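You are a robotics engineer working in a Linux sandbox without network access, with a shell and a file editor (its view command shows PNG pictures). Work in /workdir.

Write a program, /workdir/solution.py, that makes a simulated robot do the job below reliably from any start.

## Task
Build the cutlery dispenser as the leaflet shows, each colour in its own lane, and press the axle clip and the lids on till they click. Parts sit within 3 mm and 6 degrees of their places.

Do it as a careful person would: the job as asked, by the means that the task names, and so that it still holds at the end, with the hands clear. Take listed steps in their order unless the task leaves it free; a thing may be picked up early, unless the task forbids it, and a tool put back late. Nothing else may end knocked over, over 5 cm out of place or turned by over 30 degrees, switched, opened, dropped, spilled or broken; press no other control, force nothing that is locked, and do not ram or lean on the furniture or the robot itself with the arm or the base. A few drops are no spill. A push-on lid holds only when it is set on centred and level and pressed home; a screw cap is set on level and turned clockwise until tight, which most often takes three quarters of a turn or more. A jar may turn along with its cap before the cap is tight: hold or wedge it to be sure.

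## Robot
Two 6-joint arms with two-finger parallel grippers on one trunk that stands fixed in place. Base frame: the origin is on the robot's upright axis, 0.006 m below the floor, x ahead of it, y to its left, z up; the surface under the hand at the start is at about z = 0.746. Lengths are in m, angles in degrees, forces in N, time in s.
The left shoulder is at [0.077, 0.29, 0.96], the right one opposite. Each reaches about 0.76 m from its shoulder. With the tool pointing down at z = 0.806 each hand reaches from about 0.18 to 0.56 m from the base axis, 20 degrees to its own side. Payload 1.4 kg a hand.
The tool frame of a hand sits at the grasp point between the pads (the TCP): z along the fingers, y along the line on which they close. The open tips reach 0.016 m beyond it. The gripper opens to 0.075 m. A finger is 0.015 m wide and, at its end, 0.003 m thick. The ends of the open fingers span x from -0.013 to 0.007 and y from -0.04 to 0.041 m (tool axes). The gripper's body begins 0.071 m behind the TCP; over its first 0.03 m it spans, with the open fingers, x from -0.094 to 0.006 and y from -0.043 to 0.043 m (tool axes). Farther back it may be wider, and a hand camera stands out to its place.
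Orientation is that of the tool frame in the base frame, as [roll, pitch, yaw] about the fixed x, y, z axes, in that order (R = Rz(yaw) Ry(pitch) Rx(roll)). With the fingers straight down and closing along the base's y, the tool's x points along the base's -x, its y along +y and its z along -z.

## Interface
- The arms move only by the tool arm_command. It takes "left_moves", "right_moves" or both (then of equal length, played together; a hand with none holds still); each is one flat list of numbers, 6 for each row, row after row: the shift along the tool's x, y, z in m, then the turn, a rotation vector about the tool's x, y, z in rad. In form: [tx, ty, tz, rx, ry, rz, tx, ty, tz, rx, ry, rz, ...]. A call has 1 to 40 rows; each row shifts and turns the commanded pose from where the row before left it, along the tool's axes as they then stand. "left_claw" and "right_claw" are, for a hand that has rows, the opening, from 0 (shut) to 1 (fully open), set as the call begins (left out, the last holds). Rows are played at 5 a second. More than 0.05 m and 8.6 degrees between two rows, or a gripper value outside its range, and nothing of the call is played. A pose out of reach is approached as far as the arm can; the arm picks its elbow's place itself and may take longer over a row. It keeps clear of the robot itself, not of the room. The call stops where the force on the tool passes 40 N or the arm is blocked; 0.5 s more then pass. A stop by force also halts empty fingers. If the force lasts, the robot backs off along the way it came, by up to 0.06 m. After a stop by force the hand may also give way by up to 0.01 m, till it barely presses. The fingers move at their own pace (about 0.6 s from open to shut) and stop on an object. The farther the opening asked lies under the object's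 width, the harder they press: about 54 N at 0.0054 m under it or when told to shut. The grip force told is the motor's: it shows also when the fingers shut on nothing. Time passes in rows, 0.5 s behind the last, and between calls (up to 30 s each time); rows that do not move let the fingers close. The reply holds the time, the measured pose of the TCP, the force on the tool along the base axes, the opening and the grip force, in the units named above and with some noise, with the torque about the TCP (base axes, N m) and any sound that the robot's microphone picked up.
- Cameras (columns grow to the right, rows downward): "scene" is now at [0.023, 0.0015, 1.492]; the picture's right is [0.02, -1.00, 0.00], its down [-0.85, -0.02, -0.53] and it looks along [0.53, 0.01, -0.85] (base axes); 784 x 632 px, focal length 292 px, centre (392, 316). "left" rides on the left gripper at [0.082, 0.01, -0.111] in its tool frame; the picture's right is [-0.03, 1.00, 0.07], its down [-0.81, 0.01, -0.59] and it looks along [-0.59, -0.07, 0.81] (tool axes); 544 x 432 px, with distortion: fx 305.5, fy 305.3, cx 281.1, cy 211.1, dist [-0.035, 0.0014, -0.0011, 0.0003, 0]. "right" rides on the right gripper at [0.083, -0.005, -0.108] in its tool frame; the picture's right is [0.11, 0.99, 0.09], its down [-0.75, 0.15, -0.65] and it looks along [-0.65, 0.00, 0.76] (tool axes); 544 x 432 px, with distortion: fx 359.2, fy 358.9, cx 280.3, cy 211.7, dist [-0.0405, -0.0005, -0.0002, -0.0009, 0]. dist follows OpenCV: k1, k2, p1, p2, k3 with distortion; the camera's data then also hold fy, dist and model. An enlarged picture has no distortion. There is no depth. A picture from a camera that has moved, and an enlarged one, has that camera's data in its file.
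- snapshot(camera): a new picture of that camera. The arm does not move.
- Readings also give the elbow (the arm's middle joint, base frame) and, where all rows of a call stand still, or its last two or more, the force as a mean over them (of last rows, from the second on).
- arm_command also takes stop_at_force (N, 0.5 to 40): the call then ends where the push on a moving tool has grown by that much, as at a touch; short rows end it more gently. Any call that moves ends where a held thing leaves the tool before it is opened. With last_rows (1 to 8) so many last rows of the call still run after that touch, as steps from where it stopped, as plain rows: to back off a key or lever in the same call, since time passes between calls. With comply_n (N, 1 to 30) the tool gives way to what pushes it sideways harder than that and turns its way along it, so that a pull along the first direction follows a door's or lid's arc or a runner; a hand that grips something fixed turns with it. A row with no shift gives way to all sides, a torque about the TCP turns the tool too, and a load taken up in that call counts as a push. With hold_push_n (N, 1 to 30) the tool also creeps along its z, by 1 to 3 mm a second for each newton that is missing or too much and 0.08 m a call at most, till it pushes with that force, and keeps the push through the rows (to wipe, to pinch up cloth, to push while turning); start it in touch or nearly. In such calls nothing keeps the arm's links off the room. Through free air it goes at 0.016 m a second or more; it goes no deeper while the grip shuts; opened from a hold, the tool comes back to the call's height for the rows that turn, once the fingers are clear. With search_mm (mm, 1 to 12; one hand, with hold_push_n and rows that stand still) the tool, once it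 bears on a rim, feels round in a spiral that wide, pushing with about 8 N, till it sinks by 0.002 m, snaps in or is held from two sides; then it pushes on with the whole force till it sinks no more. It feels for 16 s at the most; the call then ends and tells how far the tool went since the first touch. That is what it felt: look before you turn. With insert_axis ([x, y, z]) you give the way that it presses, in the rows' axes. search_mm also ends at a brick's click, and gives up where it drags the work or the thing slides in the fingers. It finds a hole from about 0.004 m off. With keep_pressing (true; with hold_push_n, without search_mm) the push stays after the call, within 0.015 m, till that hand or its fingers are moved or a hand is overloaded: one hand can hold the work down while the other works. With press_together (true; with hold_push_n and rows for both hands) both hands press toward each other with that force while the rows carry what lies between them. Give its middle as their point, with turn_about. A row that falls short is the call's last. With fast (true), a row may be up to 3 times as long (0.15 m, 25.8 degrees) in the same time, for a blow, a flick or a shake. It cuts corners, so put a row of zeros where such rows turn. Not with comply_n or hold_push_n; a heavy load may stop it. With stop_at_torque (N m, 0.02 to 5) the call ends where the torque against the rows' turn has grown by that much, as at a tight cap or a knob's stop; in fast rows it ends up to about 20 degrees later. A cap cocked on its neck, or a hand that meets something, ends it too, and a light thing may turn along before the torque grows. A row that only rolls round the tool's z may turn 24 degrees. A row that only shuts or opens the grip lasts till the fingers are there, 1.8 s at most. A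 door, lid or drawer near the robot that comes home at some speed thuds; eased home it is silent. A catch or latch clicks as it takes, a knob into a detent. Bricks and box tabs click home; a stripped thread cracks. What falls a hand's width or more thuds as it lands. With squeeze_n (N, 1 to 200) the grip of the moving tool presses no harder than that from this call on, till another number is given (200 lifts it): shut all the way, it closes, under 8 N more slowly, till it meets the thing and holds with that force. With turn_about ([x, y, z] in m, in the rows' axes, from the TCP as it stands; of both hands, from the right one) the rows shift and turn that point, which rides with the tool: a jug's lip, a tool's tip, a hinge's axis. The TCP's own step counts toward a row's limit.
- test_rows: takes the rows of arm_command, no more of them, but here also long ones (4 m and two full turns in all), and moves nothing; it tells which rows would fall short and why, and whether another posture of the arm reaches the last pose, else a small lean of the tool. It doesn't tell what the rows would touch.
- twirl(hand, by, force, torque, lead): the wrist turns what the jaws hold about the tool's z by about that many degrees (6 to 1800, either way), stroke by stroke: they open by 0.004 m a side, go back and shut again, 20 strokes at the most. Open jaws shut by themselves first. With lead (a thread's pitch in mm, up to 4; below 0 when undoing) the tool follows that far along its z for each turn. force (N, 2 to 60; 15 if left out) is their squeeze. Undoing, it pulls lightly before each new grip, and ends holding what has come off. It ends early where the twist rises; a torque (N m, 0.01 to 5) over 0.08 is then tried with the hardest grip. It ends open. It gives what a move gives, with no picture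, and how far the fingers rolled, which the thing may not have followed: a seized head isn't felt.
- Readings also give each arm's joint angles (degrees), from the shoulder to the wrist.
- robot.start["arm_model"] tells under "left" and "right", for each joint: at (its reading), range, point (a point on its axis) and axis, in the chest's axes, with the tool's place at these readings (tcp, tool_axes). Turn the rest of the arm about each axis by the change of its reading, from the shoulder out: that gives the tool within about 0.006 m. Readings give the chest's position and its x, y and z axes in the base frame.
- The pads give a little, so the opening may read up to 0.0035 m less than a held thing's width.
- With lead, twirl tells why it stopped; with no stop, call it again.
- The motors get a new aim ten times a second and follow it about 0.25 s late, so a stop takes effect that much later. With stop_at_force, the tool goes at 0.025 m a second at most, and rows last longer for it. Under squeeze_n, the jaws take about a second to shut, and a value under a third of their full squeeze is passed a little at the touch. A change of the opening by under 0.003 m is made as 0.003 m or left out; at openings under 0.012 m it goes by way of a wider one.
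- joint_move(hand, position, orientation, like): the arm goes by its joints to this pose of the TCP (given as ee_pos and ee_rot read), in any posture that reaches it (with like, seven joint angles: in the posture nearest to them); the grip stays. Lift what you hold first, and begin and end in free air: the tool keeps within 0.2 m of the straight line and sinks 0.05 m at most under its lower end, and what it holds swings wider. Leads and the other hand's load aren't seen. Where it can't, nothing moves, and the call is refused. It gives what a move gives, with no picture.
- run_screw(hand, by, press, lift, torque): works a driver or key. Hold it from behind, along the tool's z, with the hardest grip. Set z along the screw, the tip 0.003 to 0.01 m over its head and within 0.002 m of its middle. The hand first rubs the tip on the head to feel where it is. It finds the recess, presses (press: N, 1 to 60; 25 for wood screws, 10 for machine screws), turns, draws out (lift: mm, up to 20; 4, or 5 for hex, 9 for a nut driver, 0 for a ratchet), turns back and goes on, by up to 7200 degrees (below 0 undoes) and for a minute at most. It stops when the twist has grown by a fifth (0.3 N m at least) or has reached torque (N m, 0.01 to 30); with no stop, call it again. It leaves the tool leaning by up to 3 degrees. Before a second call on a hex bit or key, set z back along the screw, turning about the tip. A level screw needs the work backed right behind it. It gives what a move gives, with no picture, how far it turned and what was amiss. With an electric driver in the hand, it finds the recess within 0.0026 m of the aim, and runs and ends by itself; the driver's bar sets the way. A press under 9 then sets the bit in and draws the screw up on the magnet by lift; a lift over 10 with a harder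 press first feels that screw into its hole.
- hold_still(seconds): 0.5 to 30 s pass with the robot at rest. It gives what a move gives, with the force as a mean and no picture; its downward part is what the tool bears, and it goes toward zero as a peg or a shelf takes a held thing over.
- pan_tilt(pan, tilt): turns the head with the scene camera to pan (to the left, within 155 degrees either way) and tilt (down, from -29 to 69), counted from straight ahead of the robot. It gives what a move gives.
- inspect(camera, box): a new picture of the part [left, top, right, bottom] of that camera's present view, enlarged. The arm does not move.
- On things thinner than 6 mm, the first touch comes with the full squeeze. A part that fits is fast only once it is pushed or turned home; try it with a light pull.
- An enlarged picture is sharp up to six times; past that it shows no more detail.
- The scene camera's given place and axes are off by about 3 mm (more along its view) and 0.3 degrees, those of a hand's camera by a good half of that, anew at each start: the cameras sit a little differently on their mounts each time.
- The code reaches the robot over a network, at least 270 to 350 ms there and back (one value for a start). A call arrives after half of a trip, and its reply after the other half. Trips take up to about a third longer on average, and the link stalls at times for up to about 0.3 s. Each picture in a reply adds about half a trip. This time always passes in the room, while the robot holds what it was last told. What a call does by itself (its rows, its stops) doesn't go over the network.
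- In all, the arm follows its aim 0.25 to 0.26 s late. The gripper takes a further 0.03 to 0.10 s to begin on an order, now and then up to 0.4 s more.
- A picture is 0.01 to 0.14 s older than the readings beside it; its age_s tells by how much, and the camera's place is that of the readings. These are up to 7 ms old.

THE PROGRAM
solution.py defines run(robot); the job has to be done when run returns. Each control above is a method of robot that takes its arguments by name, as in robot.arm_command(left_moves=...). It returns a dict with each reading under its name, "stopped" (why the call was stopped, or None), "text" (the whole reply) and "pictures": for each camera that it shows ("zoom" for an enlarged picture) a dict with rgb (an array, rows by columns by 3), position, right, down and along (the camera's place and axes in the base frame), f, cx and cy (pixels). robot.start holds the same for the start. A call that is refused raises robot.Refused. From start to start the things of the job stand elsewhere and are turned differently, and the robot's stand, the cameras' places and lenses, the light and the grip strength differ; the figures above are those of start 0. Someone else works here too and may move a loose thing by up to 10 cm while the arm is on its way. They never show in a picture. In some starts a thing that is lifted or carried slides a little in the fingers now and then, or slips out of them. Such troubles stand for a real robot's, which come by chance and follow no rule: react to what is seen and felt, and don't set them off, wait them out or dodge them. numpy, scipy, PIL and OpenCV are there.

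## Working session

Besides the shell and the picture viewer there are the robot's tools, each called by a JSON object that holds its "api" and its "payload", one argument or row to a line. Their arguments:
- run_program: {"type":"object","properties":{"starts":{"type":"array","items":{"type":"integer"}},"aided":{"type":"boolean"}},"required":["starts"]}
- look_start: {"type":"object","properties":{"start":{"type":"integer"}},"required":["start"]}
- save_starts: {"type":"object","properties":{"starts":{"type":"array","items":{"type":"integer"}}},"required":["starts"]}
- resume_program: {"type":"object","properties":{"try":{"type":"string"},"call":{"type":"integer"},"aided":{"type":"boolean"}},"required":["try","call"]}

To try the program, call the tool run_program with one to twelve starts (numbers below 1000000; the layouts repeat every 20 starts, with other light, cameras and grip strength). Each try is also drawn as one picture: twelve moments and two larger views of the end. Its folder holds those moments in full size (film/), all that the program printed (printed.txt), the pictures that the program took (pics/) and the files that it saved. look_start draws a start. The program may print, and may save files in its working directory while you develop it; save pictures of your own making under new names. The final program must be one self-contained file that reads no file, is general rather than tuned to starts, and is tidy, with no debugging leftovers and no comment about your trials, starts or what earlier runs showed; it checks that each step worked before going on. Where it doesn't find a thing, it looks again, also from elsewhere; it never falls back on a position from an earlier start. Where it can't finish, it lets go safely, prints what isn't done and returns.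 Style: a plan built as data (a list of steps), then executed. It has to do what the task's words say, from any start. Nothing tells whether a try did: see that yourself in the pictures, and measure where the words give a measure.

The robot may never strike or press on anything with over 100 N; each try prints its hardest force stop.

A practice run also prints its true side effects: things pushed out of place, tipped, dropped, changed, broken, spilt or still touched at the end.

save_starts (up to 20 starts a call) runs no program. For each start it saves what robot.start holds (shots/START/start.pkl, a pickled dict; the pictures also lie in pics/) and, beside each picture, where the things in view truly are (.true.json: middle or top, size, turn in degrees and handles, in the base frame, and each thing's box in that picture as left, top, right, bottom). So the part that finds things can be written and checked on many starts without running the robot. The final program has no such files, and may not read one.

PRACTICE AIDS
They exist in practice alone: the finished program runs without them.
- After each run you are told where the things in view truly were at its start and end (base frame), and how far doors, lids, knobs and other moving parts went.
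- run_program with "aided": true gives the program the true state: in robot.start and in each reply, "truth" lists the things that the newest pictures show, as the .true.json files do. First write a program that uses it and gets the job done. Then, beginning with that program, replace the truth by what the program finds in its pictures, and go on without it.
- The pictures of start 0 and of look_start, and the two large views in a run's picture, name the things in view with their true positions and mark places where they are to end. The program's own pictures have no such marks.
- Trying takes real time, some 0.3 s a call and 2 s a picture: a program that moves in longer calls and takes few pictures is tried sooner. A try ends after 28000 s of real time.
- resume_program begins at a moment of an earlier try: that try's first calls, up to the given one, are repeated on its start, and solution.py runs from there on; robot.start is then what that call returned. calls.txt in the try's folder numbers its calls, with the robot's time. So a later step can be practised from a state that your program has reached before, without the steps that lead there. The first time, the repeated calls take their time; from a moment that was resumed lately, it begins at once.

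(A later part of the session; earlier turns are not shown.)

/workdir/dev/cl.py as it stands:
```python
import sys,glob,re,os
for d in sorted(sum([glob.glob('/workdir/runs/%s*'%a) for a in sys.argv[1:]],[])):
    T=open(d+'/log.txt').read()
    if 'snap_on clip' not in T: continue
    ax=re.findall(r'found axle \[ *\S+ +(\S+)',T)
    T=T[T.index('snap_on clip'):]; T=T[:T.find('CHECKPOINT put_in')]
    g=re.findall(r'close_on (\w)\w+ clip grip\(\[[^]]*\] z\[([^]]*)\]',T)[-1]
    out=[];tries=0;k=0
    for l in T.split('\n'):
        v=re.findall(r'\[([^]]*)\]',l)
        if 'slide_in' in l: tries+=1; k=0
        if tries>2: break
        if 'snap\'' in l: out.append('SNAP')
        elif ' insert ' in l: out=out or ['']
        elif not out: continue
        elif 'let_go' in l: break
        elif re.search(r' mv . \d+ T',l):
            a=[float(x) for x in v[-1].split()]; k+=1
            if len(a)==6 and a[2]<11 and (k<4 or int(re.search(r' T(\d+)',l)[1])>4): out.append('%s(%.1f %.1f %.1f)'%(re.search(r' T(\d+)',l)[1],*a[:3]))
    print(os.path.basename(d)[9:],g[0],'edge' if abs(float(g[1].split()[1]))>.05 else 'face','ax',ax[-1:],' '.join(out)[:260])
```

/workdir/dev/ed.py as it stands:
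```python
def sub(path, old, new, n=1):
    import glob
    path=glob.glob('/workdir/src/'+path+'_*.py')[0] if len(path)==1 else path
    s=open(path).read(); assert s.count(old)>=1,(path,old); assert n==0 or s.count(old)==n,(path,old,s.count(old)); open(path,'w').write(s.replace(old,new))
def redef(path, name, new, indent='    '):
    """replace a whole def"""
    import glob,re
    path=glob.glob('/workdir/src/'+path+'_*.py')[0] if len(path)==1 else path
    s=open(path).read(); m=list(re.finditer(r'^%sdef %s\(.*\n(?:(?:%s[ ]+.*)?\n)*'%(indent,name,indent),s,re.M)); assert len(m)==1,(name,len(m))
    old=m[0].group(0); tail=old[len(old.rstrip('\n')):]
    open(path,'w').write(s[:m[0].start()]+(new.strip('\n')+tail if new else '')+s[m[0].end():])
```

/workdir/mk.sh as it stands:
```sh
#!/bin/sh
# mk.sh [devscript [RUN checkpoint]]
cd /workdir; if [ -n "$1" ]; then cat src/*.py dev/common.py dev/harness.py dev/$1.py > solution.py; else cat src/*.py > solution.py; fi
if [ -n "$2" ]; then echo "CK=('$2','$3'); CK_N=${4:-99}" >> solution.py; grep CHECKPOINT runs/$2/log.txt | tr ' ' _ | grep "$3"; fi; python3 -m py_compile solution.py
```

```bash
cd /workdir && ./lg 036_start56 600 900 | cut -c1-110 | grep -v -E "fit #| push " | tail -70
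```

```text
 600 mv r 2 F [-5 -6 0] [-1.1 -1.1 14.4 -1.4 0 -0.2]
 602 mv r 2 F [0 2 -2] [-0.8 -1.2 15.6 -1.4 -0.1 -0.1]
 604 mv r 2 F [0 0 -1] [-0.4 -0.9 16 -1.4 -0.2 -0.1]
 606 mv r 2 F [3 3 -2] [1 1 16.7 -0.4 -0.6 -0.7]
 607 mv r 2 F [3 2 -1] [1 1.4 16.6 -0.1 -0.5 -0.9]
 607 settled 1.74
 607 watch [1.5 1.1 16.7 -0.1 -0.8 -0.9] sd [0.9 0.3 0.5 0.5 2.6 0.8]
 610 mv r 2 F [1 1 -1] [1.2 0.3 18 -0.7 -0.8 -0.4]
 612 mv r 2 F [4 4 -2] [0.7 1.5 17.6 0.1 -0.7 -1]
 614 mv r 2 F [0 1 -1] [-0.9 -0.4 16.6 -0.6 -0.2 -0.7]
 615 mv r 2 F [5 6 0] [1.6 2.9 20.5 0.1 -0.9 -0.3]
 617 mv r 2 F [-3 -3 0] [0.8 1.5 19.5 -0.6 -0.7 0]
 619 mv r 2 F [-1 -1 1] [0.9 0.8 19.2 -1 -0.7 0.2]
 619 settled 1.66
 620 mv r 2 T0 F [-3 -3 0] [-0.5 -1.4 8.6 -1.4 -0.1 -0.5]
 622 mv r 2 T0 F [-2 -2 2] [-0.4 -1.1 8.3 -1 -0.2 -0.8]
 622 slide_in right clip 0.0035 [0 0 0]
 624 mv r 2 T0 F [-6 -5 4] [-0.1 -1.2 8.2 -0.8 -0.3 -1.2]
 625 mv r 2 T1 F [-2 -2 5] [0.1 -1.1 8 -1.4 -0.4 -0.5]
 627 mv r 2 T1 F [-6 -5 6] [-0.5 -0.4 7.7 -1.2 -0.4 -0.6]
 629 mv r 2 T2 F [-4 -3 5] [0.6 -0.9 7.8 -1.6 -0.5 -0.3]
 630 mv r 2 T3 F [-6 -7 6] [-1 1.1 7.1 -0.9 -0.4 -0.7]
 632 mv r 2 T2 F [-5 -6 5] [1.7 -2.1 7.5 -1.6 -1.4 -1.6]
 632 watch [0.4 0.6 8.7 -1.4 -1.6 -1.3] sd [0.8 0.3 0.5 0.5 2.3 0.7]
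 635 mv r 2 T2 F [-1 -1 3] [0.8 0 9.2 -1.5 -1.7 -1.7]
 635 watch [-0.2 3.5 8.8 -1.4 -1.8 -1.7] sd [0.8 0.3 0.5 0.4 2.2 0.7]
 635 AXLE pushed [-0.5 -0.8 -1.2 -0.3 0.7 0.4]
 635 back_out right clip
 639 mv r 2 T2 F [-2 0 5] [-0.4 3.9 8.7 -1.3 -1.7 -1.6]
 642 mv r 5 T0 F [1 1 -2] [-6.3 8.8 26.2 0.2 0.5 0.9]
 642 watch [-5.5 6.3 24.6 0 0.1 0.8] sd [1.1 0.3 0.7 0.5 3 0.7]
 642 AXLE by watch [-0.5 -0.2 -1.2 -0.3 0.7 0.4]
 642 AXLE after [-0.5 -1 -1.2 -0.3 0.7 0.4]
 642 watch [-5.3 6.9 24.5 0 0.2 0.8] sd [0.9 0.3 0.5 0.4 2.5 0.7]
 647 mv r 2 F [0 1 1] [-3.3 3.8 15.7 -0.3 0.3 0.4]
 647 watch [-2.9 3.8 16.7 -0.2 0.1 0.4] sd [0.8 0.3 0.5 0.4 2.3 0.6]
 650 mv r 2 F [0 1 1] [-0.5 0.3 14.5 -0.8 -0.6 -0.5]
 652 mv r 2 F [3 3 -1] [-0.4 0.3 14.5 -1 -0.6 -0.4]
 653 mv r 2 F [2 3 -2] [-0.3 0 14.5 -1 -0.6 -0.3]
 655 mv r 2 F [1 3 -2] [-0.3 -0.2 15.4 -1.1 -0.6 -0.3]
 655 settled 0.59
 655 watch [-0.8 -0.6 13.7 -1.2 -0.4 -0.3] sd [0.8 0.3 0.5 0.4 2.1 0.6]
 658 mv r 2 F [2 2 -1] [-0.2 -0.7 21.7 -1.5 -0.7 0.2]
 660 mv r 2 F [-2 -1 1] [-0.9 -0.8 17.1 -0.9 -0.5 -0.7]
 660 settled 0.60
 660 watch [-0.4 -0.5 18.2 -0.8 -0.7 -0.7] sd [0.8 0.3 0.5 0.4 2 0.6]
 663 mv r 2 T0 F [-4 -4 0] [-0.8 -0.5 9.4 -1 -0.4 -0.8]
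 664 mv r 2 T0 F [-6 -4 2] [-0.3 -0.6 9.3 -1.2 -0.5 -0.7]
 664 slide_in right clip 0.0035 [0 -1 0]
 666 mv r 2 T0 F [-3 -1 3] [0.1 -0.3 8.7 -1.1 -0.6 -0.7]
 668 mv r 2 T0 F [-1 0 6] [0.6 -0.9 8.3 -1.2 -0.8 -1]
 669 mv r 2 T1 F [-6 -6 5] [-0.3 -0.6 8.1 -0.9 -0.7 -1.3]
 671 TEXT ['heard: snap'] None
 671 mv r 2 T1 F [-2 -1 5] [-0.1 -0.1 0.9 -0.7 -0.5 -1.5]
 671 bear_down right [532 91 839] [0.02 0 0.02]
 673 mv r 3 T4 F [4 5 3] [-0.8 1.6 0.6 0.1 -0.3 -0.2]
 675 mv r 3 T9 F [0 1 7] [-0.7 0.9 -0.8 0.2 -0.1 0.3]
 677 mv r 3 T14 F [-4 -3 16] [-2 -1.7 -3.4 -0.6 0.3 0]
 678 mv r 3 T19 F [-1 1 16] [-2.4 -2 -3.4 -0.5 0.4 -0.1]
 680 mv r 3 T24 F [-3 -1 18] [-3.1 -2.6 -4.3 -0.6 0.7 0]
 682 mv r 3 T28 F [-4 -1 22] [-4.3 -4.5 -7 -1.1 1 0]
 684 mv r 3 T32 F [-2 0 26] [-5.3 -5.8 -10.9 -1.5 1.3 0.1]
 687 mv r 6 T0 F [0 0 0] [0.5 1.2 1.3 0.4 -0.4 -0.1]
 687 holds_fast right clip
 688 mv r 2 T0 F [1 2 -4] [0.5 1.2 1.8 0.4 -0.4 0]
 690 mv r 2 T0 F [3 4 -4] [-0.3 0.1 1.9 0.1 -0.2 0]
 690 let_go right stand
 691 fingers (np.float64(0.017536550293816268),) 0.017 0.1
 693 mv r 5 F [0 0 -2] 
 693 CHECKPOINT end call 385
```

```bash
cd /workdir && python3 -c "
exec(open('dev/ed.py').read())
sub('h','SIDE + 4.5','SIDE + 4.9')" && ./mk.sh try1; grep -B3 -H "left the tool" runs/*/log.txt | grep -v "fit #" | cut -c1-120; du -sh runs; df -h . | tail -1
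```

```text
runs/027_start20/log.txt-1215     mv r 2 T0 err [-0.   0.1 -0.  -0.3  0.   0. ] F [-0.  0. -3.] [-104.3 -249.2 -123.6   
runs/027_start20/log.txt-1217     mv r 3 T0 err [-0.   0.  -0.2  0.5 -0.  -0.1] F [-0.  1. -3.] [-103.  -249.4 -103.    
runs/027_start20/log.txt-1217   insert right blue lid 0.0040
runs/027_start20/log.txt:1222     TEXT ['stopped in row 7 (right hand): the held thing left the tool; the commanded pose
runs/027_start20/log.txt:1223  SAY press on the blue lid: the right arm was stopped: stopped in row 7 (right hand): the 
--
runs/030_start47/log.txt- 512     mv l 2 T0 err [ 0.   0.3  0.  -0.1  0.1  0.3] F [ 1. -1. -3.] [-189.4  421.7  -24.2   
runs/030_start47/log.txt- 514     mv l 3 T0 err [-0.1  0.1  0.4 -0.6 -0.1 -0.1] F [ 0.  0. -3.] [-189.3  421.9   -4.2   
runs/030_start47/log.txt- 514   insert left blue lever
runs/030_start47/log.txt: 521     TEXT ['heard: thud', 'stopped in row 7 (left hand): the held thing left the tool; the 
runs/030_start47/log.txt: 522  SAY put in the blue lever: the left arm was stopped: stopped in row 7 (left hand): the he
--
runs/030_start57/log.txt- 433     mv l 2 T0 err [-0.1  0.   0.2 -0.6 -0.2  0.2] F [-1.  0. -2.] [-98.3 379.8 -33.4   0.1
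runs/030_start57/log.txt- 435     mv l 3 T0 err [ 0.  -0.2  0.1  0.1 -0.  -0. ] F [-1. -0. -2.] [-96.9 379.7 -12.5   0.2
runs/030_start57/log.txt- 435   insert left blue lever
runs/030_start57/log.txt: 440     TEXT ['stopped in row 5 (left hand): the held thing left the tool; the commanded pose 
runs/030_start57/log.txt: 442  SAY put in the blue lever: the left arm was stopped: stopped in row 5 (left hand): the he
--
runs/033_start57/log.txt-1270      fingers (0, 35) 0.0528 33.9
runs/033_start57/log.txt-1270    lift right
runs/033_start57/log.txt-1272     mv r 2 T0 err [ 0.  -0.4 -0.  -0.3  0.1 -0. ] F [ 2. -1. -3.] [ -95.9 -305.2 -158.9   
runs/033_start57/log.txt:1274      TEXT ['stopped in row 5 (right hand): the held thing left the tool; the commanded pos
runs/033_start57/log.txt:1275  SAY press on the orange lid: the right arm was stopped: stopped in row 5 (right hand): th
25G	runs
/dev/vda        252G   27G   55G  33% /
```

{"api": "run_program", "payload": {
  "starts": [81,83,88,92,98,99,80,96]
}}

```text
start 81: the program ran to its end; ended at 1222 s after 634 calls; force stops 0; side effects: none; picture: runs/037_start81/film.png
truly, at the start (base frame, m): dispenser stand middle [0.599, 0.009, 0.788], turned -88.0 degrees; catch tray middle [0.343, -0.311, 0.768], turned 96.0 degrees; green lever middle [0.375, 0.253, 0.773], turned -80.0 degrees; green magazine middle [0.569, 0.266, 0.812], turned -87.0 degrees; orange lever middle [0.394, 0.178, 0.773], turned -74.0 degrees; orange magazine middle [0.554, 0.365, 0.812], turned -82.0 degrees; blue lever middle [0.367, 0.366, 0.773], turned -78.0 degrees; blue magazine middle [0.561, 0.193, 0.812], turned 93.0 degrees; lever axle middle [0.405, -0.327, 0.774], turned -177.0 degrees; green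 magazine lid middle [0.525, -0.422, 0.765], turned 93.0 degrees; orange magazine lid middle [0.538, -0.345, 0.765], turned 101.0 degrees; blue magazine lid middle [0.527, -0.228, 0.765], turned 88.0 degrees; axle clip middle [0.345, -0.439, 0.778], turned 93.0 degrees; axle board middle [0.47, -0.323, 0.762], turned -87.0 degrees; magazine board middle [0.491, 0.273, 0.756], turned -87.0 degrees
truly, at the end (base frame, m): dispenser stand middle [0.599, 0.009, 0.788], turned -88.0 degrees; catch tray middle [0.481, -0.007, 0.767], turned 92.0 degrees; green lever middle [0.52, 0.064, 0.823], turned -88.0 degrees; green magazine middle [0.653, 0.069, 0.862], turned -88.0 degrees; orange lever middle [0.522, -0.003, 0.823], turned -88.0 degrees; orange magazine middle [0.656, 0.001, 0.862], turned -88.0 degrees; blue lever middle [0.525, -0.072, 0.823], turned -88.0 degrees; blue magazine middle [0.659, -0.066, 0.862], turned 92.0 degrees; lever axle middle [0.54, -0.003, 0.814], turned -178.0 degrees; green magazine lid middle [0.653, 0.069, 0.919], turned -87.0 degrees; orange magazine lid middle [0.656, 0.001, 0.919], turned 92.0 degrees; blue magazine lid middle [0.659, -0.066, 0.919], turned 92.0 degrees; axle clip middle [0.535, 0.109, 0.827], turned 93.0 degrees; axle board middle [0.47, -0.322, 0.762], turned -87.0 degrees
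truly, parts that move: brown carton back bottom flap turns from 90 (shut) to 0 (open) degrees: 0 at the start, 0 to 0 on the way, 0 at the end
snap on the clip: the clip is not where it was
snap on the clip: the clip is not where it was
The dispenser is built.

start 83: the program ran to its end; ended at 1222 s after 696 calls; force stops 0; side effects: none; picture: runs/037_start83/film.png
truly, at the start (base frame, m): dispenser stand middle [0.54, -0.014, 0.788], turned -93.0 degrees; catch tray middle [0.371, -0.287, 0.767], turned 92.0 degrees; green lever middle [0.383, 0.203, 0.772], turned -115.0 degrees; green magazine middle [0.573, 0.356, 0.813], turned 78.0 degrees; orange lever middle [0.372, 0.271, 0.772], turned -106.0 degrees; orange magazine middle [0.57, 0.266, 0.813], turned 81.0 degrees; blue lever middle [0.382, 0.369, 0.772], turned -97.0 degrees; blue magazine middle [0.547, 0.184, 0.813], turned -86.0 degrees; lever axle middle [0.442, -0.315, 0.773], turned -178.0 degrees; green magazine lid middle [0.569, -0.401, 0.764], turned 83.0 degrees; orange magazine lid middle [0.575, -0.225, 0.764], turned 99.0 degrees; blue magazine lid middle [0.587, -0.313, 0.764], turned 94.0 degrees; axle clip middle [0.376, -0.43, 0.778], turned 92.0 degrees; magazine board middle [0.498, 0.268, 0.754], turned -95.0 degrees; axle board middle [0.51, -0.312, 0.761], turned -88.0 degrees
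truly, at the end (base frame, m): dispenser stand middle [0.542, -0.012, 0.788], turned -94.0 degrees; catch tray middle [0.419, -0.013, 0.766], turned -94.0 degrees; green lever middle [0.466, 0.054, 0.825], turned -94.0 degrees; green magazine middle [0.573, 0.356, 0.813], turned 105.0 degrees; orange lever middle [0.46, -0.016, 0.825], turned -93.0 degrees; orange magazine middle [0.601, -0.026, 0.867], turned 86.0 degrees; blue lever middle [0.455, -0.088, 0.825], turned -94.0 degrees; blue magazine middle [0.596, -0.098, 0.867], turned -94.0 degrees; lever axle middle [0.479, -0.018, 0.816], turned 176.0 degrees; green magazine lid middle [0.569, -0.401, 0.764], turned 83.0 degrees; orange magazine lid middle [0.576, -0.226, 0.764], turned 99.0 degrees; blue magazine lid middle [0.588, -0.313, 0.764], turned 95.0 degrees; axle clip middle [0.487, 0.101, 0.83], turned 86.0 degrees; axle board middle [0.511, -0.312, 0.761], turned -88.0 degrees
truly, parts that move: brown carton left bottom flap turns from 90 (shut) to 0 (open) degrees: 0 at the start, 0 to 0 on the way, 0 at the end; brown carton right bottom flap turns from 90 (shut) to 0 (open) degrees: -0 at the start, -0 to -0 on the way, -0 at the end
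snap on the clip: the clip is not where it was
put in the green magazine: the green magazine does not go in
put in the green magazine: the left arm is not where it was sent
put in the green magazine: the left arm is not where it was sent
put in the green magazine: the left arm is not where it was sent
put in the green magazine: the left arm is not where it was sent
put in the green magazine: the left arm is not where it was sent
Not done: put in the green magazine; press on the green lid; press on the orange lid; press on the blue lid; confirm the tray

start 88: the program ran to its end; ended at 1248 s after 635 calls; force stops 0; side effects: none; picture: runs/037_start88/film.png
truly, at the start (base frame, m): dispenser stand middle [0.56, -0.012, 0.783], turned -96.0 degrees; catch tray middle [0.37, -0.242, 0.764], turned 87.0 degrees; green lever middle [0.41, 0.348, 0.771], turned -90.0 degrees; green magazine middle [0.591, 0.219, 0.807], turned 94.0 degrees; orange lever middle [0.432, 0.272, 0.771], turned -69.0 degrees; orange magazine middle [0.602, 0.388, 0.807], turned -69.0 degrees; blue lever middle [0.429, 0.184, 0.771], turned -79.0 degrees; blue magazine middle [0.605, 0.308, 0.807], turned -83.0 degrees; lever axle middle [0.43, -0.273, 0.77], turned 177.0 degrees; green magazine lid middle [0.565, -0.21, 0.761], turned 82.0 degrees; orange magazine lid middle [0.556, -0.361, 0.761], turned 86.0 degrees; blue magazine lid middle [0.542, -0.29, 0.761], turned -92.0 degrees; axle clip middle [0.359, -0.349, 0.773], turned 91.0 degrees; axle board middle [0.491, -0.276, 0.758], turned -93.0 degrees; magazine board middle [0.534, 0.298, 0.754], turned -84.0 degrees
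truly, at the end (base frame, m): dispenser stand middle [0.56, -0.012, 0.783], turned -96.0 degrees; catch tray middle [0.449, -0.01, 0.763], turned -96.0 degrees; green lever middle [0.494, 0.05, 0.816], turned -96.0 degrees; green magazine middle [0.618, 0.037, 0.852], turned 85.0 degrees; orange lever middle [0.488, -0.013, 0.816], turned -96.0 degrees; orange magazine middle [0.612, -0.026, 0.852], turned -96.0 degrees; blue lever middle [0.482, -0.077, 0.816], turned -96.0 degrees; blue magazine middle [0.605, -0.088, 0.852], turned -96.0 degrees; lever axle middle [0.504, -0.015, 0.807], turned 174.0 degrees; green magazine lid middle [0.618, 0.037, 0.905], turned 85.0 degrees; orange magazine lid middle [0.612, -0.026, 0.905], turned 84.0 degrees; blue magazine lid middle [0.605, -0.088, 0.905], turned -96.0 degrees; axle clip middle [0.515, 0.089, 0.819], turned 83.0 degrees; axle board middle [0.492, -0.276, 0.758], turned -93.0 degrees
The dispenser is built.

start 92: the program ran to its end; ended at 1255 s after 650 calls; force stops 0; side effects: none; picture: runs/037_start92/film.png
truly, at the start (base frame, m): dispenser stand middle [0.54, 0.071, 0.781], turned -77.0 degrees; catch tray middle [0.376, -0.207, 0.761], turned 88.0 degrees; green lever middle [0.363, 0.379, 0.767], turned -96.0 degrees; green magazine middle [0.545, 0.349, 0.806], turned 95.0 degrees; orange lever middle [0.375, 0.275, 0.767], turned -76.0 degrees; orange magazine middle [0.536, 0.436, 0.806], turned 97.0 degrees; blue lever middle [0.378, 0.448, 0.767], turned -102.0 degrees; blue magazine middle [0.538, 0.283, 0.806], turned -84.0 degrees; lever axle middle [0.441, -0.238, 0.767], turned 178.0 degrees; green magazine lid middle [0.574, -0.337, 0.758],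 turned -91.0 degrees; orange magazine lid middle [0.56, -0.156, 0.758], turned -101.0 degrees; blue magazine lid middle [0.556, -0.235, 0.758], turned 78.0 degrees; axle clip middle [0.371, -0.343, 0.772], turned 88.0 degrees; magazine board middle [0.486, 0.362, 0.75], turned -93.0 degrees; axle board middle [0.505, -0.24, 0.755], turned -92.0 degrees
truly, at the end (base frame, m): dispenser stand middle [0.54, 0.071, 0.781], turned -77.0 degrees; catch tray middle [0.428, 0.035, 0.76], turned -77.0 degrees; green lever middle [0.453, 0.11, 0.817], turned -76.0 degrees; green magazine middle [0.583, 0.14, 0.855], turned 103.0 degrees; orange lever middle [0.468, 0.044, 0.817], turned -76.0 degrees; orange magazine middle [0.598, 0.075, 0.855], turned 103.0 degrees; blue lever middle [0.484, -0.021, 0.817], turned -77.0 degrees; blue magazine middle [0.614, 0.009, 0.855], turned -76.0 degrees; lever axle middle [0.486, 0.049, 0.808], turned -167.0 degrees; green magazine lid middle [0.583, 0.14, 0.912], turned 103.0 degrees; orange magazine lid middle [0.598, 0.075, 0.912], turned -76.0 degrees; blue magazine lid middle [0.614, 0.009, 0.912], turned 104.0 degrees; axle clip middle [0.459, 0.157, 0.821], turned 104.0 degrees; magazine board middle [0.487, 0.365, 0.75], turned -94.0 degrees
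put in the tray: the left arm was stopped: out of reach
The dispenser is built.

start 98: the program crashed; ended at 626 s after 315 calls; force stops 0; side effects: dispenser clip is still touched; picture: runs/037_start98/film.png
truly, at the start (base frame, m): dispenser stand middle [0.569, -0.021, 0.781], turned -95.0 degrees; catch tray middle [0.376, -0.264, 0.761], turned -99.0 degrees; green lever middle [0.37, 0.191, 0.767], turned -87.0 degrees; green magazine middle [0.565, 0.327, 0.806], turned -115.0 degrees; orange lever middle [0.391, 0.3, 0.767], turned -96.0 degrees; orange magazine middle [0.538, 0.253, 0.806], turned -110.0 degrees; blue lever middle [0.41, 0.357, 0.767], turned -107.0 degrees; blue magazine middle [0.539, 0.161, 0.806], turned 79.0 degrees; lever axle middle [0.434, -0.299, 0.767], turned 171.0 degrees; green magazine lid middle [0.56, -0.251, 0.758], turned 80.0 degrees; orange magazine lid middle [0.538, -0.394, 0.758], turned 83.0 degrees; blue magazine lid middle [0.565, -0.32, 0.758], turned 81.0 degrees; axle clip middle [0.351, -0.394, 0.771], turned 81.0 degrees; axle board middle [0.499, -0.309, 0.755], turned -99.0 degrees; magazine board middle [0.501, 0.267, 0.749], turned -101.0 degrees
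truly, at the end (base frame, m): dispenser stand middle [0.569, -0.021, 0.781], turned -95.0 degrees; catch tray middle [0.452, -0.02, 0.76], turned -95.0 degrees; green lever middle [0.497, 0.045, 0.817], turned -95.0 degrees; green magazine middle [0.567, 0.329, 0.806], turned -115.0 degrees; orange lever middle [0.491, -0.024, 0.817], turned -95.0 degrees; orange magazine middle [0.539, 0.256, 0.806], turned -111.0 degrees; blue lever middle [0.485, -0.092, 0.817], turned -95.0 degrees; blue magazine middle [0.539, 0.163, 0.806], turned 79.0 degrees; lever axle middle [0.509, -0.025, 0.808], turned 175.0 degrees; green magazine lid middle [0.56, -0.251, 0.758], turned 80.0 degrees; orange magazine lid middle [0.538, -0.394, 0.758], turned 83.0 degrees; blue magazine lid middle [0.566, -0.32, 0.758], turned 81.0 degrees; axle clip middle [0.506, 0.096, 0.889], turned 84.0 degrees; magazine board middle [0.502, 0.269, 0.749], turned -102.0 degrees; cutlery dispenser leaflet middle [0.918, -0.004, 0.873], turned -89.0 degrees; axle board middle [0.499, -0.309, 0.755], turned -99.0 degrees
put in the blue lever: the blue lever is not where it was
snap on the clip: the right arm is not where it was sent
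Traceback (most recent call last):
  File "solution.py", line 2560, in run
    else: _run(robot)
          ~~~~^^^^^^^
  File "solution.py", line 2416, in run
    undone += assembly(builder.lanes) if undone else work_off(builder, assembly(builder.lanes))
                                                     ~~~~~~~~^^^^^^^^^^^^^^^^^^^^^^^^^^^^^^^^^^
  File "solution.py", line 2409, in work_off
    return list(itertools.dropwhile(functools.partial(carry_out, builder), steps))
  File "solution.py", line 2549, in carry_out
    return _carry(b,step)
  File "solution.py", line 2398, in carry_out
    getattr(builder, step.action)(step.subject)
    ~~~~~~~~~~~~~~~~~~~~~~~~~~~~~^^^^^^^^^^^^^^
  File "solution.py", line 2470, in f
    try: r=g(s,*a,**k)
           ~^^^^^^^^^^
  File "solution.py", line 2275, in snap_on
    self.eyes.rematch(self.look_at_work(AXLE), AXLE, ENDWISE, self.seat(AXLE))
                      ~~~~~~~~~~~~~~~~~^^^^^^
  File "solution.py", line 2101, in look_at_work
    if world.fit(views, built).get(STAND, 1) < world.SURE_MATCH and self.eyes.rematch(views, STAND, NUDGED) < 0.45:
       ~~~~~~~~~^^^^^^^^^^^^^^
  File "solution.py", line 2502, in fit
    view=views[0]; view.k=getattr(view,'k',-1)+1; pickle.dump((names,s),open('v/%03d_%d.pkl'%(view.n,view.k),'wb'))
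         ~~~~~^^^
IndexError: list index out of range

start 99: the program ran to its end; ended at 1630 s after 872 calls; force stops 0; side effects: none; picture: runs/037_start99/film.png
truly, at the start (base frame, m): dispenser stand middle [0.548, 0.006, 0.783], turned -93.0 degrees; catch tray middle [0.364, -0.293, 0.763], turned 88.0 degrees; green lever middle [0.434, 0.216, 0.769], turned -99.0 degrees; green magazine middle [0.606, 0.29, 0.807], turned -101.0 degrees; orange lever middle [0.432, 0.374, 0.769], turned -59.0 degrees; orange magazine middle [0.607, 0.369, 0.807], turned -99.0 degrees; blue lever middle [0.431, 0.291, 0.769], turned -123.0 degrees; blue magazine middle [0.584, 0.222, 0.807], turned 76.0 degrees; lever axle middle [0.431, -0.311, 0.769], turned 178.0 degrees; green magazine lid middle [0.562, -0.33, 0.76], turned 87.0 degrees; orange magazine lid middle [0.558, -0.399, 0.76], turned 88.0 degrees; blue magazine lid middle [0.563, -0.23, 0.76], turned -92.0 degrees; axle clip middle [0.359, -0.43, 0.773], turned 89.0 degrees; axle board middle [0.495, -0.312, 0.757], turned -92.0 degrees; magazine board middle [0.541, 0.286, 0.752], turned -93.0 degrees
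truly, at the end (base frame, m): dispenser stand middle [0.548, 0.047, 0.783], turned -103.0 degrees; catch tray middle [0.434, 0.063, 0.762], turned -102.0 degrees; green lever middle [0.486, 0.119, 0.818], turned -102.0 degrees; green magazine middle [0.614, 0.091, 0.856], turned -103.0 degrees; orange lever middle [0.472, 0.055, 0.818], turned -102.0 degrees; orange magazine middle [0.6, 0.026, 0.856], turned 78.0 degrees; blue lever middle [0.457, -0.01, 0.818], turned -103.0 degrees; blue magazine middle [0.586, -0.039, 0.856], turned 77.0 degrees; lever axle middle [0.489, 0.051, 0.809], turned 167.0 degrees; green magazine lid middle [0.614, 0.091, 0.912], turned -103.0 degrees; orange magazine lid middle [0.6, 0.026, 0.912], turned 78.0 degrees; blue magazine lid middle [0.586, -0.039, 0.912], turned -103.0 degrees; axle clip middle [0.513, 0.159, 0.822], turned -103.0 degrees; axle board middle [0.495, -0.312, 0.757], turned -92.0 degrees
put in the orange magazine: the left arm does not reach
The dispenser is built.

start 80: the program ran to its end; ended at 1252 s after 637 calls; force stops 0; side effects: none; picture: runs/037_start80/film.png
truly, at the start (base frame, m): dispenser stand middle [0.579, -0.052, 0.784], turned -93.0 degrees; catch tray middle [0.344, -0.275, 0.765], turned 91.0 degrees; green lever middle [0.366, 0.265, 0.772], turned -90.0 degrees; green magazine middle [0.535, 0.403, 0.808], turned 76.0 degrees; orange lever middle [0.382, 0.351, 0.772], turned -120.0 degrees; orange magazine middle [0.533, 0.329, 0.808], turned -97.0 degrees; blue lever middle [0.39, 0.439, 0.772], turned -97.0 degrees; blue magazine middle [0.519, 0.236, 0.808], turned 73.0 degrees; lever axle middle [0.406, -0.303, 0.771], turned 0.0 degrees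; green magazine lid middle [0.529, -0.303, 0.762], turned -98.0 degrees; orange magazine lid middle [0.522, -0.218, 0.762], turned -91.0 degrees; blue magazine lid middle [0.511, -0.371, 0.762], turned -95.0 degrees; axle clip middle [0.328, -0.403, 0.775], turned 96.0 degrees; axle board middle [0.467, -0.303, 0.759], turned -90.0 degrees; magazine board middle [0.483, 0.328, 0.755], turned -101.0 degrees
truly, at the end (base frame, m): dispenser stand middle [0.58, -0.052, 0.784], turned -93.0 degrees; catch tray middle [0.471, -0.054, 0.764], turned -93.0 degrees; green lever middle [0.511, 0.006, 0.817], turned -94.0 degrees; green magazine middle [0.636, -0.001, 0.853], turned 87.0 degrees; orange lever middle [0.508, -0.057, 0.817], turned -93.0 degrees; orange magazine middle [0.632, -0.065, 0.853], turned -93.0 degrees; blue lever middle [0.504, -0.121, 0.817], turned -93.0 degrees; blue magazine middle [0.629, -0.128, 0.853], turned 87.0 degrees; lever axle middle [0.524, -0.058, 0.808], turned 177.0 degrees; green magazine lid middle [0.636, -0.001, 0.906], turned -93.0 degrees; orange magazine lid middle [0.632, -0.065, 0.906], turned -93.0 degrees; blue magazine lid middle [0.629, -0.128, 0.906], turned -93.0 degrees; axle clip middle [0.53, 0.047, 0.821], turned -94.0 degrees; magazine board middle [0.484, 0.33, 0.755], turned -101.0 degrees; axle board middle [0.466, -0.303, 0.759], turned -90.0 degrees
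truly, parts that move: brown carton left bottom flap turns from 90 (shut) to 0 (open) degrees: 0 at the start, 0 to 0 on the way, 0 at the end; brown carton front bottom flap turns from 90 (shut) to 0 (open) degrees: 0 at the start, 0 to 0 on the way, 0 at the end
press on the green lid: the green lid is not in its place
The dispenser is built.

start 96: the program crashed; ended at 770 s after 428 calls; force stops 0; side effects: dispenser clip is still touched; picture: runs/037_start96/film.png
truly, at the start (base frame, m): dispenser stand middle [0.584, -0.014, 0.785], turned -96.0 degrees; catch tray middle [0.357, -0.262, 0.766], turned 87.0 degrees; green lever middle [0.402, 0.209, 0.772], turned -92.0 degrees; green magazine middle [0.559, 0.183, 0.808], turned -91.0 degrees; orange lever middle [0.413, 0.28, 0.772], turned -114.0 degrees; orange magazine middle [0.572, 0.332, 0.808], turned 81.0 degrees; blue lever middle [0.409, 0.347, 0.772], turned -108.0 degrees; blue magazine middle [0.56, 0.245, 0.808], turned 85.0 degrees; lever axle middle [0.418, -0.293, 0.772], turned 177.0 degrees; green magazine lid middle [0.528, -0.292, 0.763], turned 82.0 degrees; orange magazine lid middle [0.544, -0.218, 0.763], turned -93.0 degrees; blue magazine lid middle [0.527, -0.369, 0.763], turned 78.0 degrees; axle clip middle [0.373, -0.382, 0.776], turned 93.0 degrees; axle board middle [0.478, -0.295, 0.76], turned -93.0 degrees; magazine board middle [0.514, 0.27, 0.756], turned -96.0 degrees
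truly, at the end (base frame, m): dispenser stand middle [0.585, -0.014, 0.785], turned -96.0 degrees; catch tray middle [0.476, -0.012, 0.765], turned -96.0 degrees; green lever middle [0.519, 0.047, 0.818], turned -96.0 degrees; green magazine middle [0.56, 0.181, 0.808], turned -91.0 degrees; orange lever middle [0.512, -0.016, 0.818], turned -95.0 degrees; orange magazine middle [0.572, 0.33, 0.808], turned 81.0 degrees; blue lever middle [0.506, -0.079, 0.818], turned -95.0 degrees; blue magazine middle [0.561, 0.242, 0.808], turned 85.0 degrees; lever axle middle [0.528, -0.017, 0.81], turned -6.0 degrees; green magazine lid middle [0.528, -0.292, 0.763], turned 82.0 degrees; orange magazine lid middle [0.544, -0.218, 0.763], turned -93.0 degrees; blue magazine lid middle [0.527, -0.369, 0.763], turned 78.0 degrees; axle clip middle [0.542, 0.091, 0.883], turned 83.0 degrees; magazine board middle [0.514, 0.267, 0.756], turned -96.0 degrees; cutlery dispenser leaflet middle [0.873, -0.146, 0.88], turned -93.0 degrees; axle board middle [0.478, -0.295, 0.76], turned -93.0 degrees
snap on the clip: the clip has not clicked
Traceback (most recent call last):
  File "solution.py", line 2560, in run
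    else: _run(robot)
          ~~~~^^^^^^^
  File "solution.py", line 2416, in run
    undone += assembly(builder.lanes) if undone else work_off(builder, assembly(builder.lanes))
                                                     ~~~~~~~~^^^^^^^^^^^^^^^^^^^^^^^^^^^^^^^^^^
  File "solution.py", line 2409, in work_off
    return list(itertools.dropwhile(functools.partial(carry_out, builder), steps))
  File "solution.py", line 2549, in carry_out
    return _carry(b,step)
  File "solution.py", line 2398, in carry_out
    getattr(builder, step.action)(step.subject)
    ~~~~~~~~~~~~~~~~~~~~~~~~~~~~~^^^^^^^^^^^^^^
  File "solution.py", line 2470, in f
    try: r=g(s,*a,**k)
           ~^^^^^^^^^^
  File "solution.py", line 2275, in snap_on
    self.eyes.rematch(self.look_at_work(AXLE), AXLE, ENDWISE, self.seat(AXLE))
                      ~~~~~~~~~~~~~~~~~^^^^^^
  File "solution.py", line 2101, in look_at_work
    if world.fit(views, built).get(STAND, 1) < world.SURE_MATCH and self.eyes.rematch(views, STAND, NUDGED) < 0.45:
       ~~~~~~~~~^^^^^^^^^^^^^^
  File "solution.py", line 2502, in fit
    view=views[0]; view.k=getattr(view,'k',-1)+1; pickle.dump((names,s),open('v/%03d_%d.pkl'%(view.n,view.k),'wb'))
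         ~~~~~^^^
IndexError: list index out of range
```

```bash
cd /workdir && python3 -c "
exec(open('dev/ed.py').read())
sub('/workdir/dev/harness.py','    if not keep: return _fit','    if not keep or not views: return _fit')"; ./st 037 | cut -c1-260; python3 dev/cl.py 037; grep -n "SAY\|CHECKPOINT snap" runs/037_start96/log.txt
```

```text
== 037_start80
 68 tray; 134 lev; 220 lev; 300 lev; 384 axle; 534 clip; 619 mag; 697 mag; 767 mag; 856 lid; 967 TEXT ['stopped in row 5 (right hand): the arm was blocked (hand on something outside); the commanded pose; 971 ! the green lid is not in its place;1061 lid;1157 li
== 037_start81
 67 tray; 135 lev; 222 lev; 298 lev; 410 axle; 537 clip; 554 ! the clip is not where it was; 571 ! the clip is not where it was; 669 mag; 746 mag; 820 mag; 894 lid; 930 HO;1030 lid;1123 lid;1220 SAY The dispenser is built.;1220 end;
== 037_start83
 68 tray; 147 lev; 229 lev; 297 lev; 388 axle; 518 clip; 534 ! the clip is not where it was; 609 mag; 694 mag; 800 mag;1006 ! the green magazine does not go in;1024 ! the left arm is not where it was sent;1052 ! the left arm is not where it was sent;1158 ! the
== 037_start88
 70 tray; 153 lev; 246 lev; 332 lev; 431 axle; 558 clip; 644 mag; 739 mag; 815 mag; 913 lid;1011 lid;1136 lid;1247 SAY The dispenser is built.;1247 end;
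== 037_start92
 66 tray; 116 TEXT ['left hand out of reach, approached as far as the arm can: row 20 (row 20: the arm would meet the o; 116 ! the left arm was stopped: out of reach; 149 lev; 229 lev; 308 lev; 416 axle; 551 clip; 621 mag; 713 mag; 797 mag; 886 lid; 924 HO;106
== 037_start96
 67 tray; 144 lev; 211 lev; 321 lev; 414 axle; 561 clip; 761 TEXT ['stopped in row 5 (right hand): the arm was blocked; the commanded pose is now the measured one'] s; 766 ! the clip has not clicked; 770 end;
== 037_start98
 75 tray; 142 lev; 239 lev; 313 lev; 333 ! the blue lever is not where it was; 447 axle; 568 clip; 622 ! the right arm is not where it was sent; 626 end;
== 037_start99
 76 tray; 163 lev; 232 lev; 313 lev; 408 axle; 614 clip; 757 mag; 833 mag;1083 ! the left arm does not reach;1086 HO;1191 mag;1269 lid;1306 HO;1411 lid;1524 lid;1628 SAY The dispenser is built.;1628 end;
80 r edge ax ['-0.']  0(0.2 0.3 8.0) 0(-0.1 -0.5 0.9) 4(-0.2 -0.3 1.6) 9(-2.0 -1.8 -2.4) SNAP 14(-1.4 -3.1 -2.6)
81 r face ax ['0.4']  0(0.4 -0.8 9.8) 0(-0.5 -0.2 7.9) 0(-0.4 0.1 4.5) 0(0.3 -0.0 1.8) 4(0.4 -0.6 1.8) 9(-0.2 -0.8 -0.5) SNAP 14(-1.6 -2.6 -2.3)
83 r face ax ['-0.8']  0(-0.1 -1.2 6.0) 0(0.4 0.6 3.8) 4(-0.1 0.9 3.4) 9(-0.9 0.2 0.4) SNAP 14(-1.5 -1.6 -2.9)
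88 r face ax ['-0.7']  0(0.0 -0.8 6.3) 0(0.1 -0.5 2.0) 4(-0.9 0.5 1.9) 9(-2.2 0.2 -1.4) SNAP 14(-3.1 -0.5 -4.2)
92 r face ax ['-0.']  0(-1.3 -1.5 10.0) 0(0.9 0.2 6.8) 0(0.4 -1.0 2.3) 4(-0.1 -0.5 2.0) SNAP 9(-2.1 -1.1 -1.8)
96 r face ax ['-0.7']  1(1.5 1.3 10.5) 2(-0.5 -1.7 8.6) 0(1.9 2.0 10.4) 1(0.8 0.4 8.8) 0(0.7 0.3 9.4)
98 r face ax ['0.1'] 
99 l face ax ['0.2']  0(0.8 -0.3 9.7) 0(-0.4 0.1 4.0) 4(-0.7 -0.1 0.1) SNAP 9(-2.1 0.3 -2.1)
451: 561  CHECKPOINT snap_on_clip call 301
640: 766  SAY snap on the clip: the clip has not clicked
```

```bash
cd /workdir && ./lg 037_start96 590 770 | cut -c1-125 | grep -v -E " push |stand 0\.[78]" | awk 'NR<75 || NR>150' | sed 's/ sd .*//'
```

```text
 591 mv r 1 T0 F [0 1 -2] [-117.1 -483.7 -36.1 -1.1 -0.9 10.9]
 593 mv r 2 T0 F [-1 -2 -2] [-119.1 -480.1 -25.3 -0.8 -0.2 11.3]
 594 mv r 3 T0 F [0 1 -2] [-118.1 -481.5 -4.8 -1 -0.5 11.1]
 594 insert right clip
 605 mv r 37 F [-5 -6 0] [-2.2 10.3 54.2 -0.2 0.7 1]
 605 post_lookout right clip 0.0000
 610 mv l 15 F [0 1 2] 
 610 fit #129 clip 0.81 (r0.86/42 l0.73/23) d1.4 a0.6
 610 fit #129 clip 0.82 (r0.86/42 l0.75/22) d1.1 a0.8
 610 watch [0.9 14.1 51 0.3 0.2 1.3]
 614 mv r 8 F [6 6 -1] [0.4 4 16 0 0 0.1]
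 614 fit #131 clip 0.64 (r0.84/42 l0.28/15) d0.1 a0.1
 614 fit #131 clip 0.75 (r0.85/44 l0.56/14) d1.5 a0.9
 614 watch [-2.4 1.1 13 -0.8 -0.7 0.1]
 617 mv r 2 F [3 2 -1] [-0.4 -0.2 14.7 -0.5 -1.3 -1.1]
 619 mv r 2 F [5 6 -1] [0.2 -0.4 16.8 -0.5 -1.5 -1]
 619 settled 0.47
 619 fit #133 clip 0.71 (r0.82/44 l0.55/19) d0.2 a0.3
 619 fit #133 clip 0.70 (r0.82/44 l0.54/19) d0.1 a0.4
 619 watch [-0.3 -0.2 19.6 -0.3 -1.6 -1]
 622 mv r 2 F [-2 -2 2] [-0.9 -1.3 13.6 -0.9 -1.3 -0.9]
 624 mv r 2 F [-1 -1 -1] [0.1 0 16.1 -0.6 -1.5 -0.9]
 624 settled 0.20
 624 fit #135 clip 0.71 (r0.82/44 l0.57/16) d0.2 a0.5
 624 fit #135 clip 0.76 (r0.83/44 l0.60/14) d1.1 a1.1
 624 watch [0 -0.3 15.9 -0.6 -2 -0.7]
 627 mv r 2 T0 F [-4 -6 0] [1.9 0.6 12.9 0.1 -0.4 -0.1]
 628 mv r 2 T0 F [-6 -6 1] [1.3 2.4 11.5 0.1 -0.1 0.4]
 628 slide_in right clip 0.0035 [0 0 0]
 630 mv r 2 T0 F [-2 -2 2] [1.5 2.5 11.2 0.3 -0.1 0.2]
 632 mv r 2 T1 F [-4 -3 4] [1.5 1.3 10.5 0 0 0.2]
 633 mv r 2 T2 F [-4 -6 4] [-0.5 -1.7 8.6 -0.7 0.4 -0.2]
 635 mv r 2 T0 F [-8 -7 4] [0.2 -1.7 9.1 -0.6 0.2 -0.7]
 637 mv r 2 T1 F [-5 -1 6] [0.1 -1.4 9 -0.8 0.4 -0.7]
 639 mv r 2 T1 F [-3 -2 6] [-1.4 0.3 8.6 -0.9 0.7 -0.5]
 640 mv r 2 T2 F [-8 -5 5] [0.1 -0.8 9.3 -1.1 0.2 -0.8]
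 642 mv r 2 T3 F [-5 -5 5] [-2.4 2.3 9.1 -0.8 0.2 -0.8]
 644 mv r 2 T2 F [-3 0 5] [0.6 -0.6 9.1 -1.8 -0.8 -1.2]
 644 fit #137 clip 0.83 (r0.82/44) d0.1 a0.3
 644 fit #137 clip 0.85 (r0.85/44) d0.2 a1.5
 644 watch [0.1 3.3 9.2 -1.4 -1.3 -0.8]
 644 back_out right clip
 647 mv r 2 T2 F [-5 -5 4] [-0.5 4.3 9.8 -1.3 -1.3 -0.6]
 649 mv r 5 T0 F [5 6 0] [-0.4 11.6 36.2 1.2 -0.1 0.6]
 649 fit #139 stand 0.69 (r0.71/349 l0.75/293) d2.4 a0.2, green lev 0.72, axle 0.74
 649 fit #139 clip 0.80 (r0.86/44 l0.69/21) d2.0 a0.2
 649 fit #139 clip 0.81 (r0.86/44 l0.71/21) d1.4 a1.6
 649 watch [3.2 10.3 34.1 1.1 0.2 0.6]
 653 mv r 4 F [5 6 0] [0.9 4.2 19.5 0.5 -0.2 -0.3]
 653 fit #141 clip 0.68 (r0.83/44 l0.48/20) d0.3 a0.6
 653 fit #141 clip 0.69 (r0.84/44 l0.51/19) d0.8 a2.2
 653 watch [1.1 2.3 19.6 0.3 -0.9 -0.4]
 656 mv r 2 F [-2 -2 0] [-1.7 -1.7 12.9 -0.8 -0.2 -0.3]
 658 mv r 2 F [1 1 -2] [-1 -0.9 14.5 -0.6 -0.3 -0.2]
 659 mv r 2 F [1 1 -2] [-1.1 -1 14.5 -0.7 -0.3 -0.3]
 661 mv r 2 F [2 2 -1] [-0.7 -0.8 16.8 -0.6 -0.5 -0.1]
 661 settled 0.40
 661 fit #143 clip 0.68 (r0.83/44 l0.50/19) d0.2 a0.5
 661 fit #143 clip 0.72 (r0.83/44 l0.57/15) d0.7 a0.2
 661 watch [-1.3 -1.2 16.4 -0.7 -0.9 -0.1]
 664 mv r 2 F [4 5 -1] [-0.4 -0.2 19.1 -0.5 -1.2 0.1]
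 666 mv r 2 F [-3 -3 1] [-0.7 -0.4 14.5 -0.5 -1.1 -0.3]
 668 mv r 2 F [-1 -2 -1] [1 1.5 19.2 -0.2 -1.5 -0.1]
 669 mv r 2 F [2 2 1] [-1.5 -1.3 13.7 -1.1 -1 0.1]
 671 mv r 2 F [4 4 -2] [-0.3 -0.9 21.8 -0.2 -1.6 -0.8]
 672 mv r 2 F [-3 -3 0] [1.2 1.8 19.2 -0.1 -1.9 -0.3]
 672 settled 3.04
 672 fit #145 clip 0.70 (r0.83/44 l0.52/19) d0.1 a0.3
 672 fit #145 clip 0.74 (r0.84/44 l0.57/17) d0.9 a1.3
 672 watch [0.9 2.3 19.2 0 -2.2 -0.3]
 676 mv r 2 F [-4 -4 0] [-2.3 -1 12.6 -1.2 -1.2 0.2]
 677 mv r 2 F [2 2 -2] [-1.7 -0.6 14.9 -0.6 -1.4 -0.4]
 679 mv r 2 F [1 3 -1] [-1.4 -0.7 15.5 -1 -1.5 0]
 681 mv r 2 F [2 3 -2] [-0.1 -0.6 17.2 -0.5 -2 -0.8]
```

```bash
cd /workdir && ./lg 037_start96 681 770 | cut -c1-125 | grep -v -E " push |fit #" | sed 's/ sd .*//' | grep -E "watch|T[0-9]|slide|back|bear|holds" | awk '{printf "%s | ", $0} NR%2==0{print ""}'; ./vw 037_start96 2 1100 135 136 137 138; cat dev/crop.py
```

```text
 682 mv r 2 T0 F [-4 -5 0] [-1.8 3.2 16 0.7 -0.5 0.1] |  684 mv r 2 T0 F [-2 0 1] [2 2.6 10.7 -0.1 -1.2 -0.2] | 
 684 slide_in right clip 0.0035 [0 -1 0] |  686 mv r 2 T0 F [-4 -4 2] [1.9 2 10.4 -0.3 -1.2 -0.2] | 
 687 mv r 2 T1 F [-2 -2 3] [0.8 0.4 8.8 -0.6 -0.9 -0.2] |  689 mv r 2 T0 F [-6 -4 3] [0.7 0.3 9.4 -0.8 -0.9 0] | 
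 691 mv r 2 T1 F [-5 -4 2] [0.7 0 9.2 -1 -0.8 0.2] |  692 mv r 2 T2 F [-4 -4 4] [0.4 0 8.8 -1 -0.8 0.1] | 
 694 mv r 2 T2 F [-3 -2 4] [0.6 0.1 8.8 -0.8 -0.7 -0.2] |  696 mv r 2 T2 F [-5 -5 7] [-1.1 1.2 8.5 -0.7 -0.3 -0.4] | 
 697 mv r 2 T3 F [-5 -4 5] [1.3 -2.1 8.8 -1.3 -1 -1.2] |  697 watch [1.5 1 9 -0.9 -1.5 -1.1] | 
 697 back_out right clip |  700 mv r 2 T2 F [-3 -3 5] [1.5 2.3 9.6 -0.6 -1.5 -1] | 
 703 mv r 5 T0 F [-1 -1 -1] [-0.3 10.6 39.7 1.1 -0.5 0.8] |  703 watch [2 8.7 36.2 0.8 0.1 0.7] | 
 707 watch [2.6 1.9 17.7 0 -0.3 -0.4] |  718 watch [1.2 1.7 18.8 -0.3 -0.4 -0.4] | 
 728 watch [-1 -0.2 13.5 -0.6 -0.7 -1.2] |  733 mv r 2 T0 F [1 2 1] [0.9 -0.2 9.8 -1.5 -1.1 0] | 
 734 mv r 2 T0 F [-5 -6 0] [1.1 0.6 7.2 -1.3 -1 -0.2] |  734 slide_in right clip 0.0035 [1 0 0] | 
 736 mv r 2 T0 F [-3 -2 1] [2.7 0.9 6.8 -0.9 -1.6 -0.9] |  738 mv r 2 T1 F [6 7 0] [0 2.7 7.7 -0.2 -0.4 0.4] | 
 739 mv r 2 T2 F [-5 -4 3] [0.5 -0.2 5.6 -0.7 -0.6 -0.3] |  741 mv r 2 T0 F [-4 -3 2] [1.9 0.5 6 -0.5 -1 -0.5] | 
 743 mv r 2 T1 F [0 1 5] [2.1 0 5.5 -1 -1.1 0] |  744 mv r 2 T2 F [-3 -1 6] [1.4 0.4 5.1 -1 -1 0.1] | 
 746 mv r 2 T2 F [-3 0 6] [2.4 -0.2 5.1 -1.1 -1.2 -0.1] |  748 mv r 2 T3 F [-2 0 6] [0.8 1.6 5 -1.2 -1 0.7] | 
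 748 bear_down right [529 86 840] [0.02 0 0.02] |  750 mv r 3 T4 F [5 5 4] [1.2 2.5 5.7 0.8 -0.4 0.5] | 
 751 mv r 3 T9 F [-5 -5 10] [0 1.3 4.4 0.4 -0.2 -0.3] |  753 mv r 3 T14 F [-1 0 19] [0.5 -0.1 2.5 -0.4 -0.1 0.3] | 
 755 mv r 3 T19 F [-2 -2 15] [-0.5 -0.3 1.7 0.5 -0.2 -0.4] |  757 mv r 3 T24 F [-4 -3 25] [-2.9 -3.9 -3.2 -1.2 0.8 0] | 
 759 mv r 3 T28 F [-2 -1 24] [-2.7 -2.6 -1.5 -0.4 0.4 0.1] |  762 holds_fast right clip | 
 764 mv r 2 T0 F [0 0 0] [3.6 4.7 33.8 2.2 -1.7 -0.4] |  766 mv r 6 T0 F [-6 -6 -1] [0.9 2.1 20.1 0.7 -0.6 0.2] | 
 770 mv r 6 T0 F [-5 -6 0] [0.7 2.7 64.9 1 -0.9 0.2] | # crop.py RUN n... : crops round the clip's seat in the left camera's pictures
exec(open('/workdir/dev/lib.py').read())
run=sys.argv[1]; R=[]
for n in map(int,sys.argv[3:]):
    _,w=load_world(run,n,2)
    v=next(v for v in (load_view(run,n+k) for k in range(3)) if v.camera==sys.argv[2])
    c=v.project(carry(inverse(w.frame(v.camera+' camera'))@w.frame(STAND),np.array([BORE_X,SIDE+5,BORE_Z])*w.scale*MM)).astype(int)
    im=cv2.getRectSubPix(v.rgb[...,::-1].copy(),(110,90),(int(c[0]),int(c[1]))); im=cv2.resize(im,None,fx=3.5,fy=3.5,interpolation=cv2.INTER_CUBIC)
    im=(255*(im/255.)**.6).astype('uint8'); cv2.putText(im,str(n),(5,20),0,.7,(0,255,255),2); R.append(im)
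while len(R)%4: R.append(R[0]*0)
cv2.imwrite('/workdir/tmp/m.jpg',np.vstack([np.hstack(R[i:i+4]) for i in range(0,len(R),4)]))
```

View /workdir/tmp/m.jpg

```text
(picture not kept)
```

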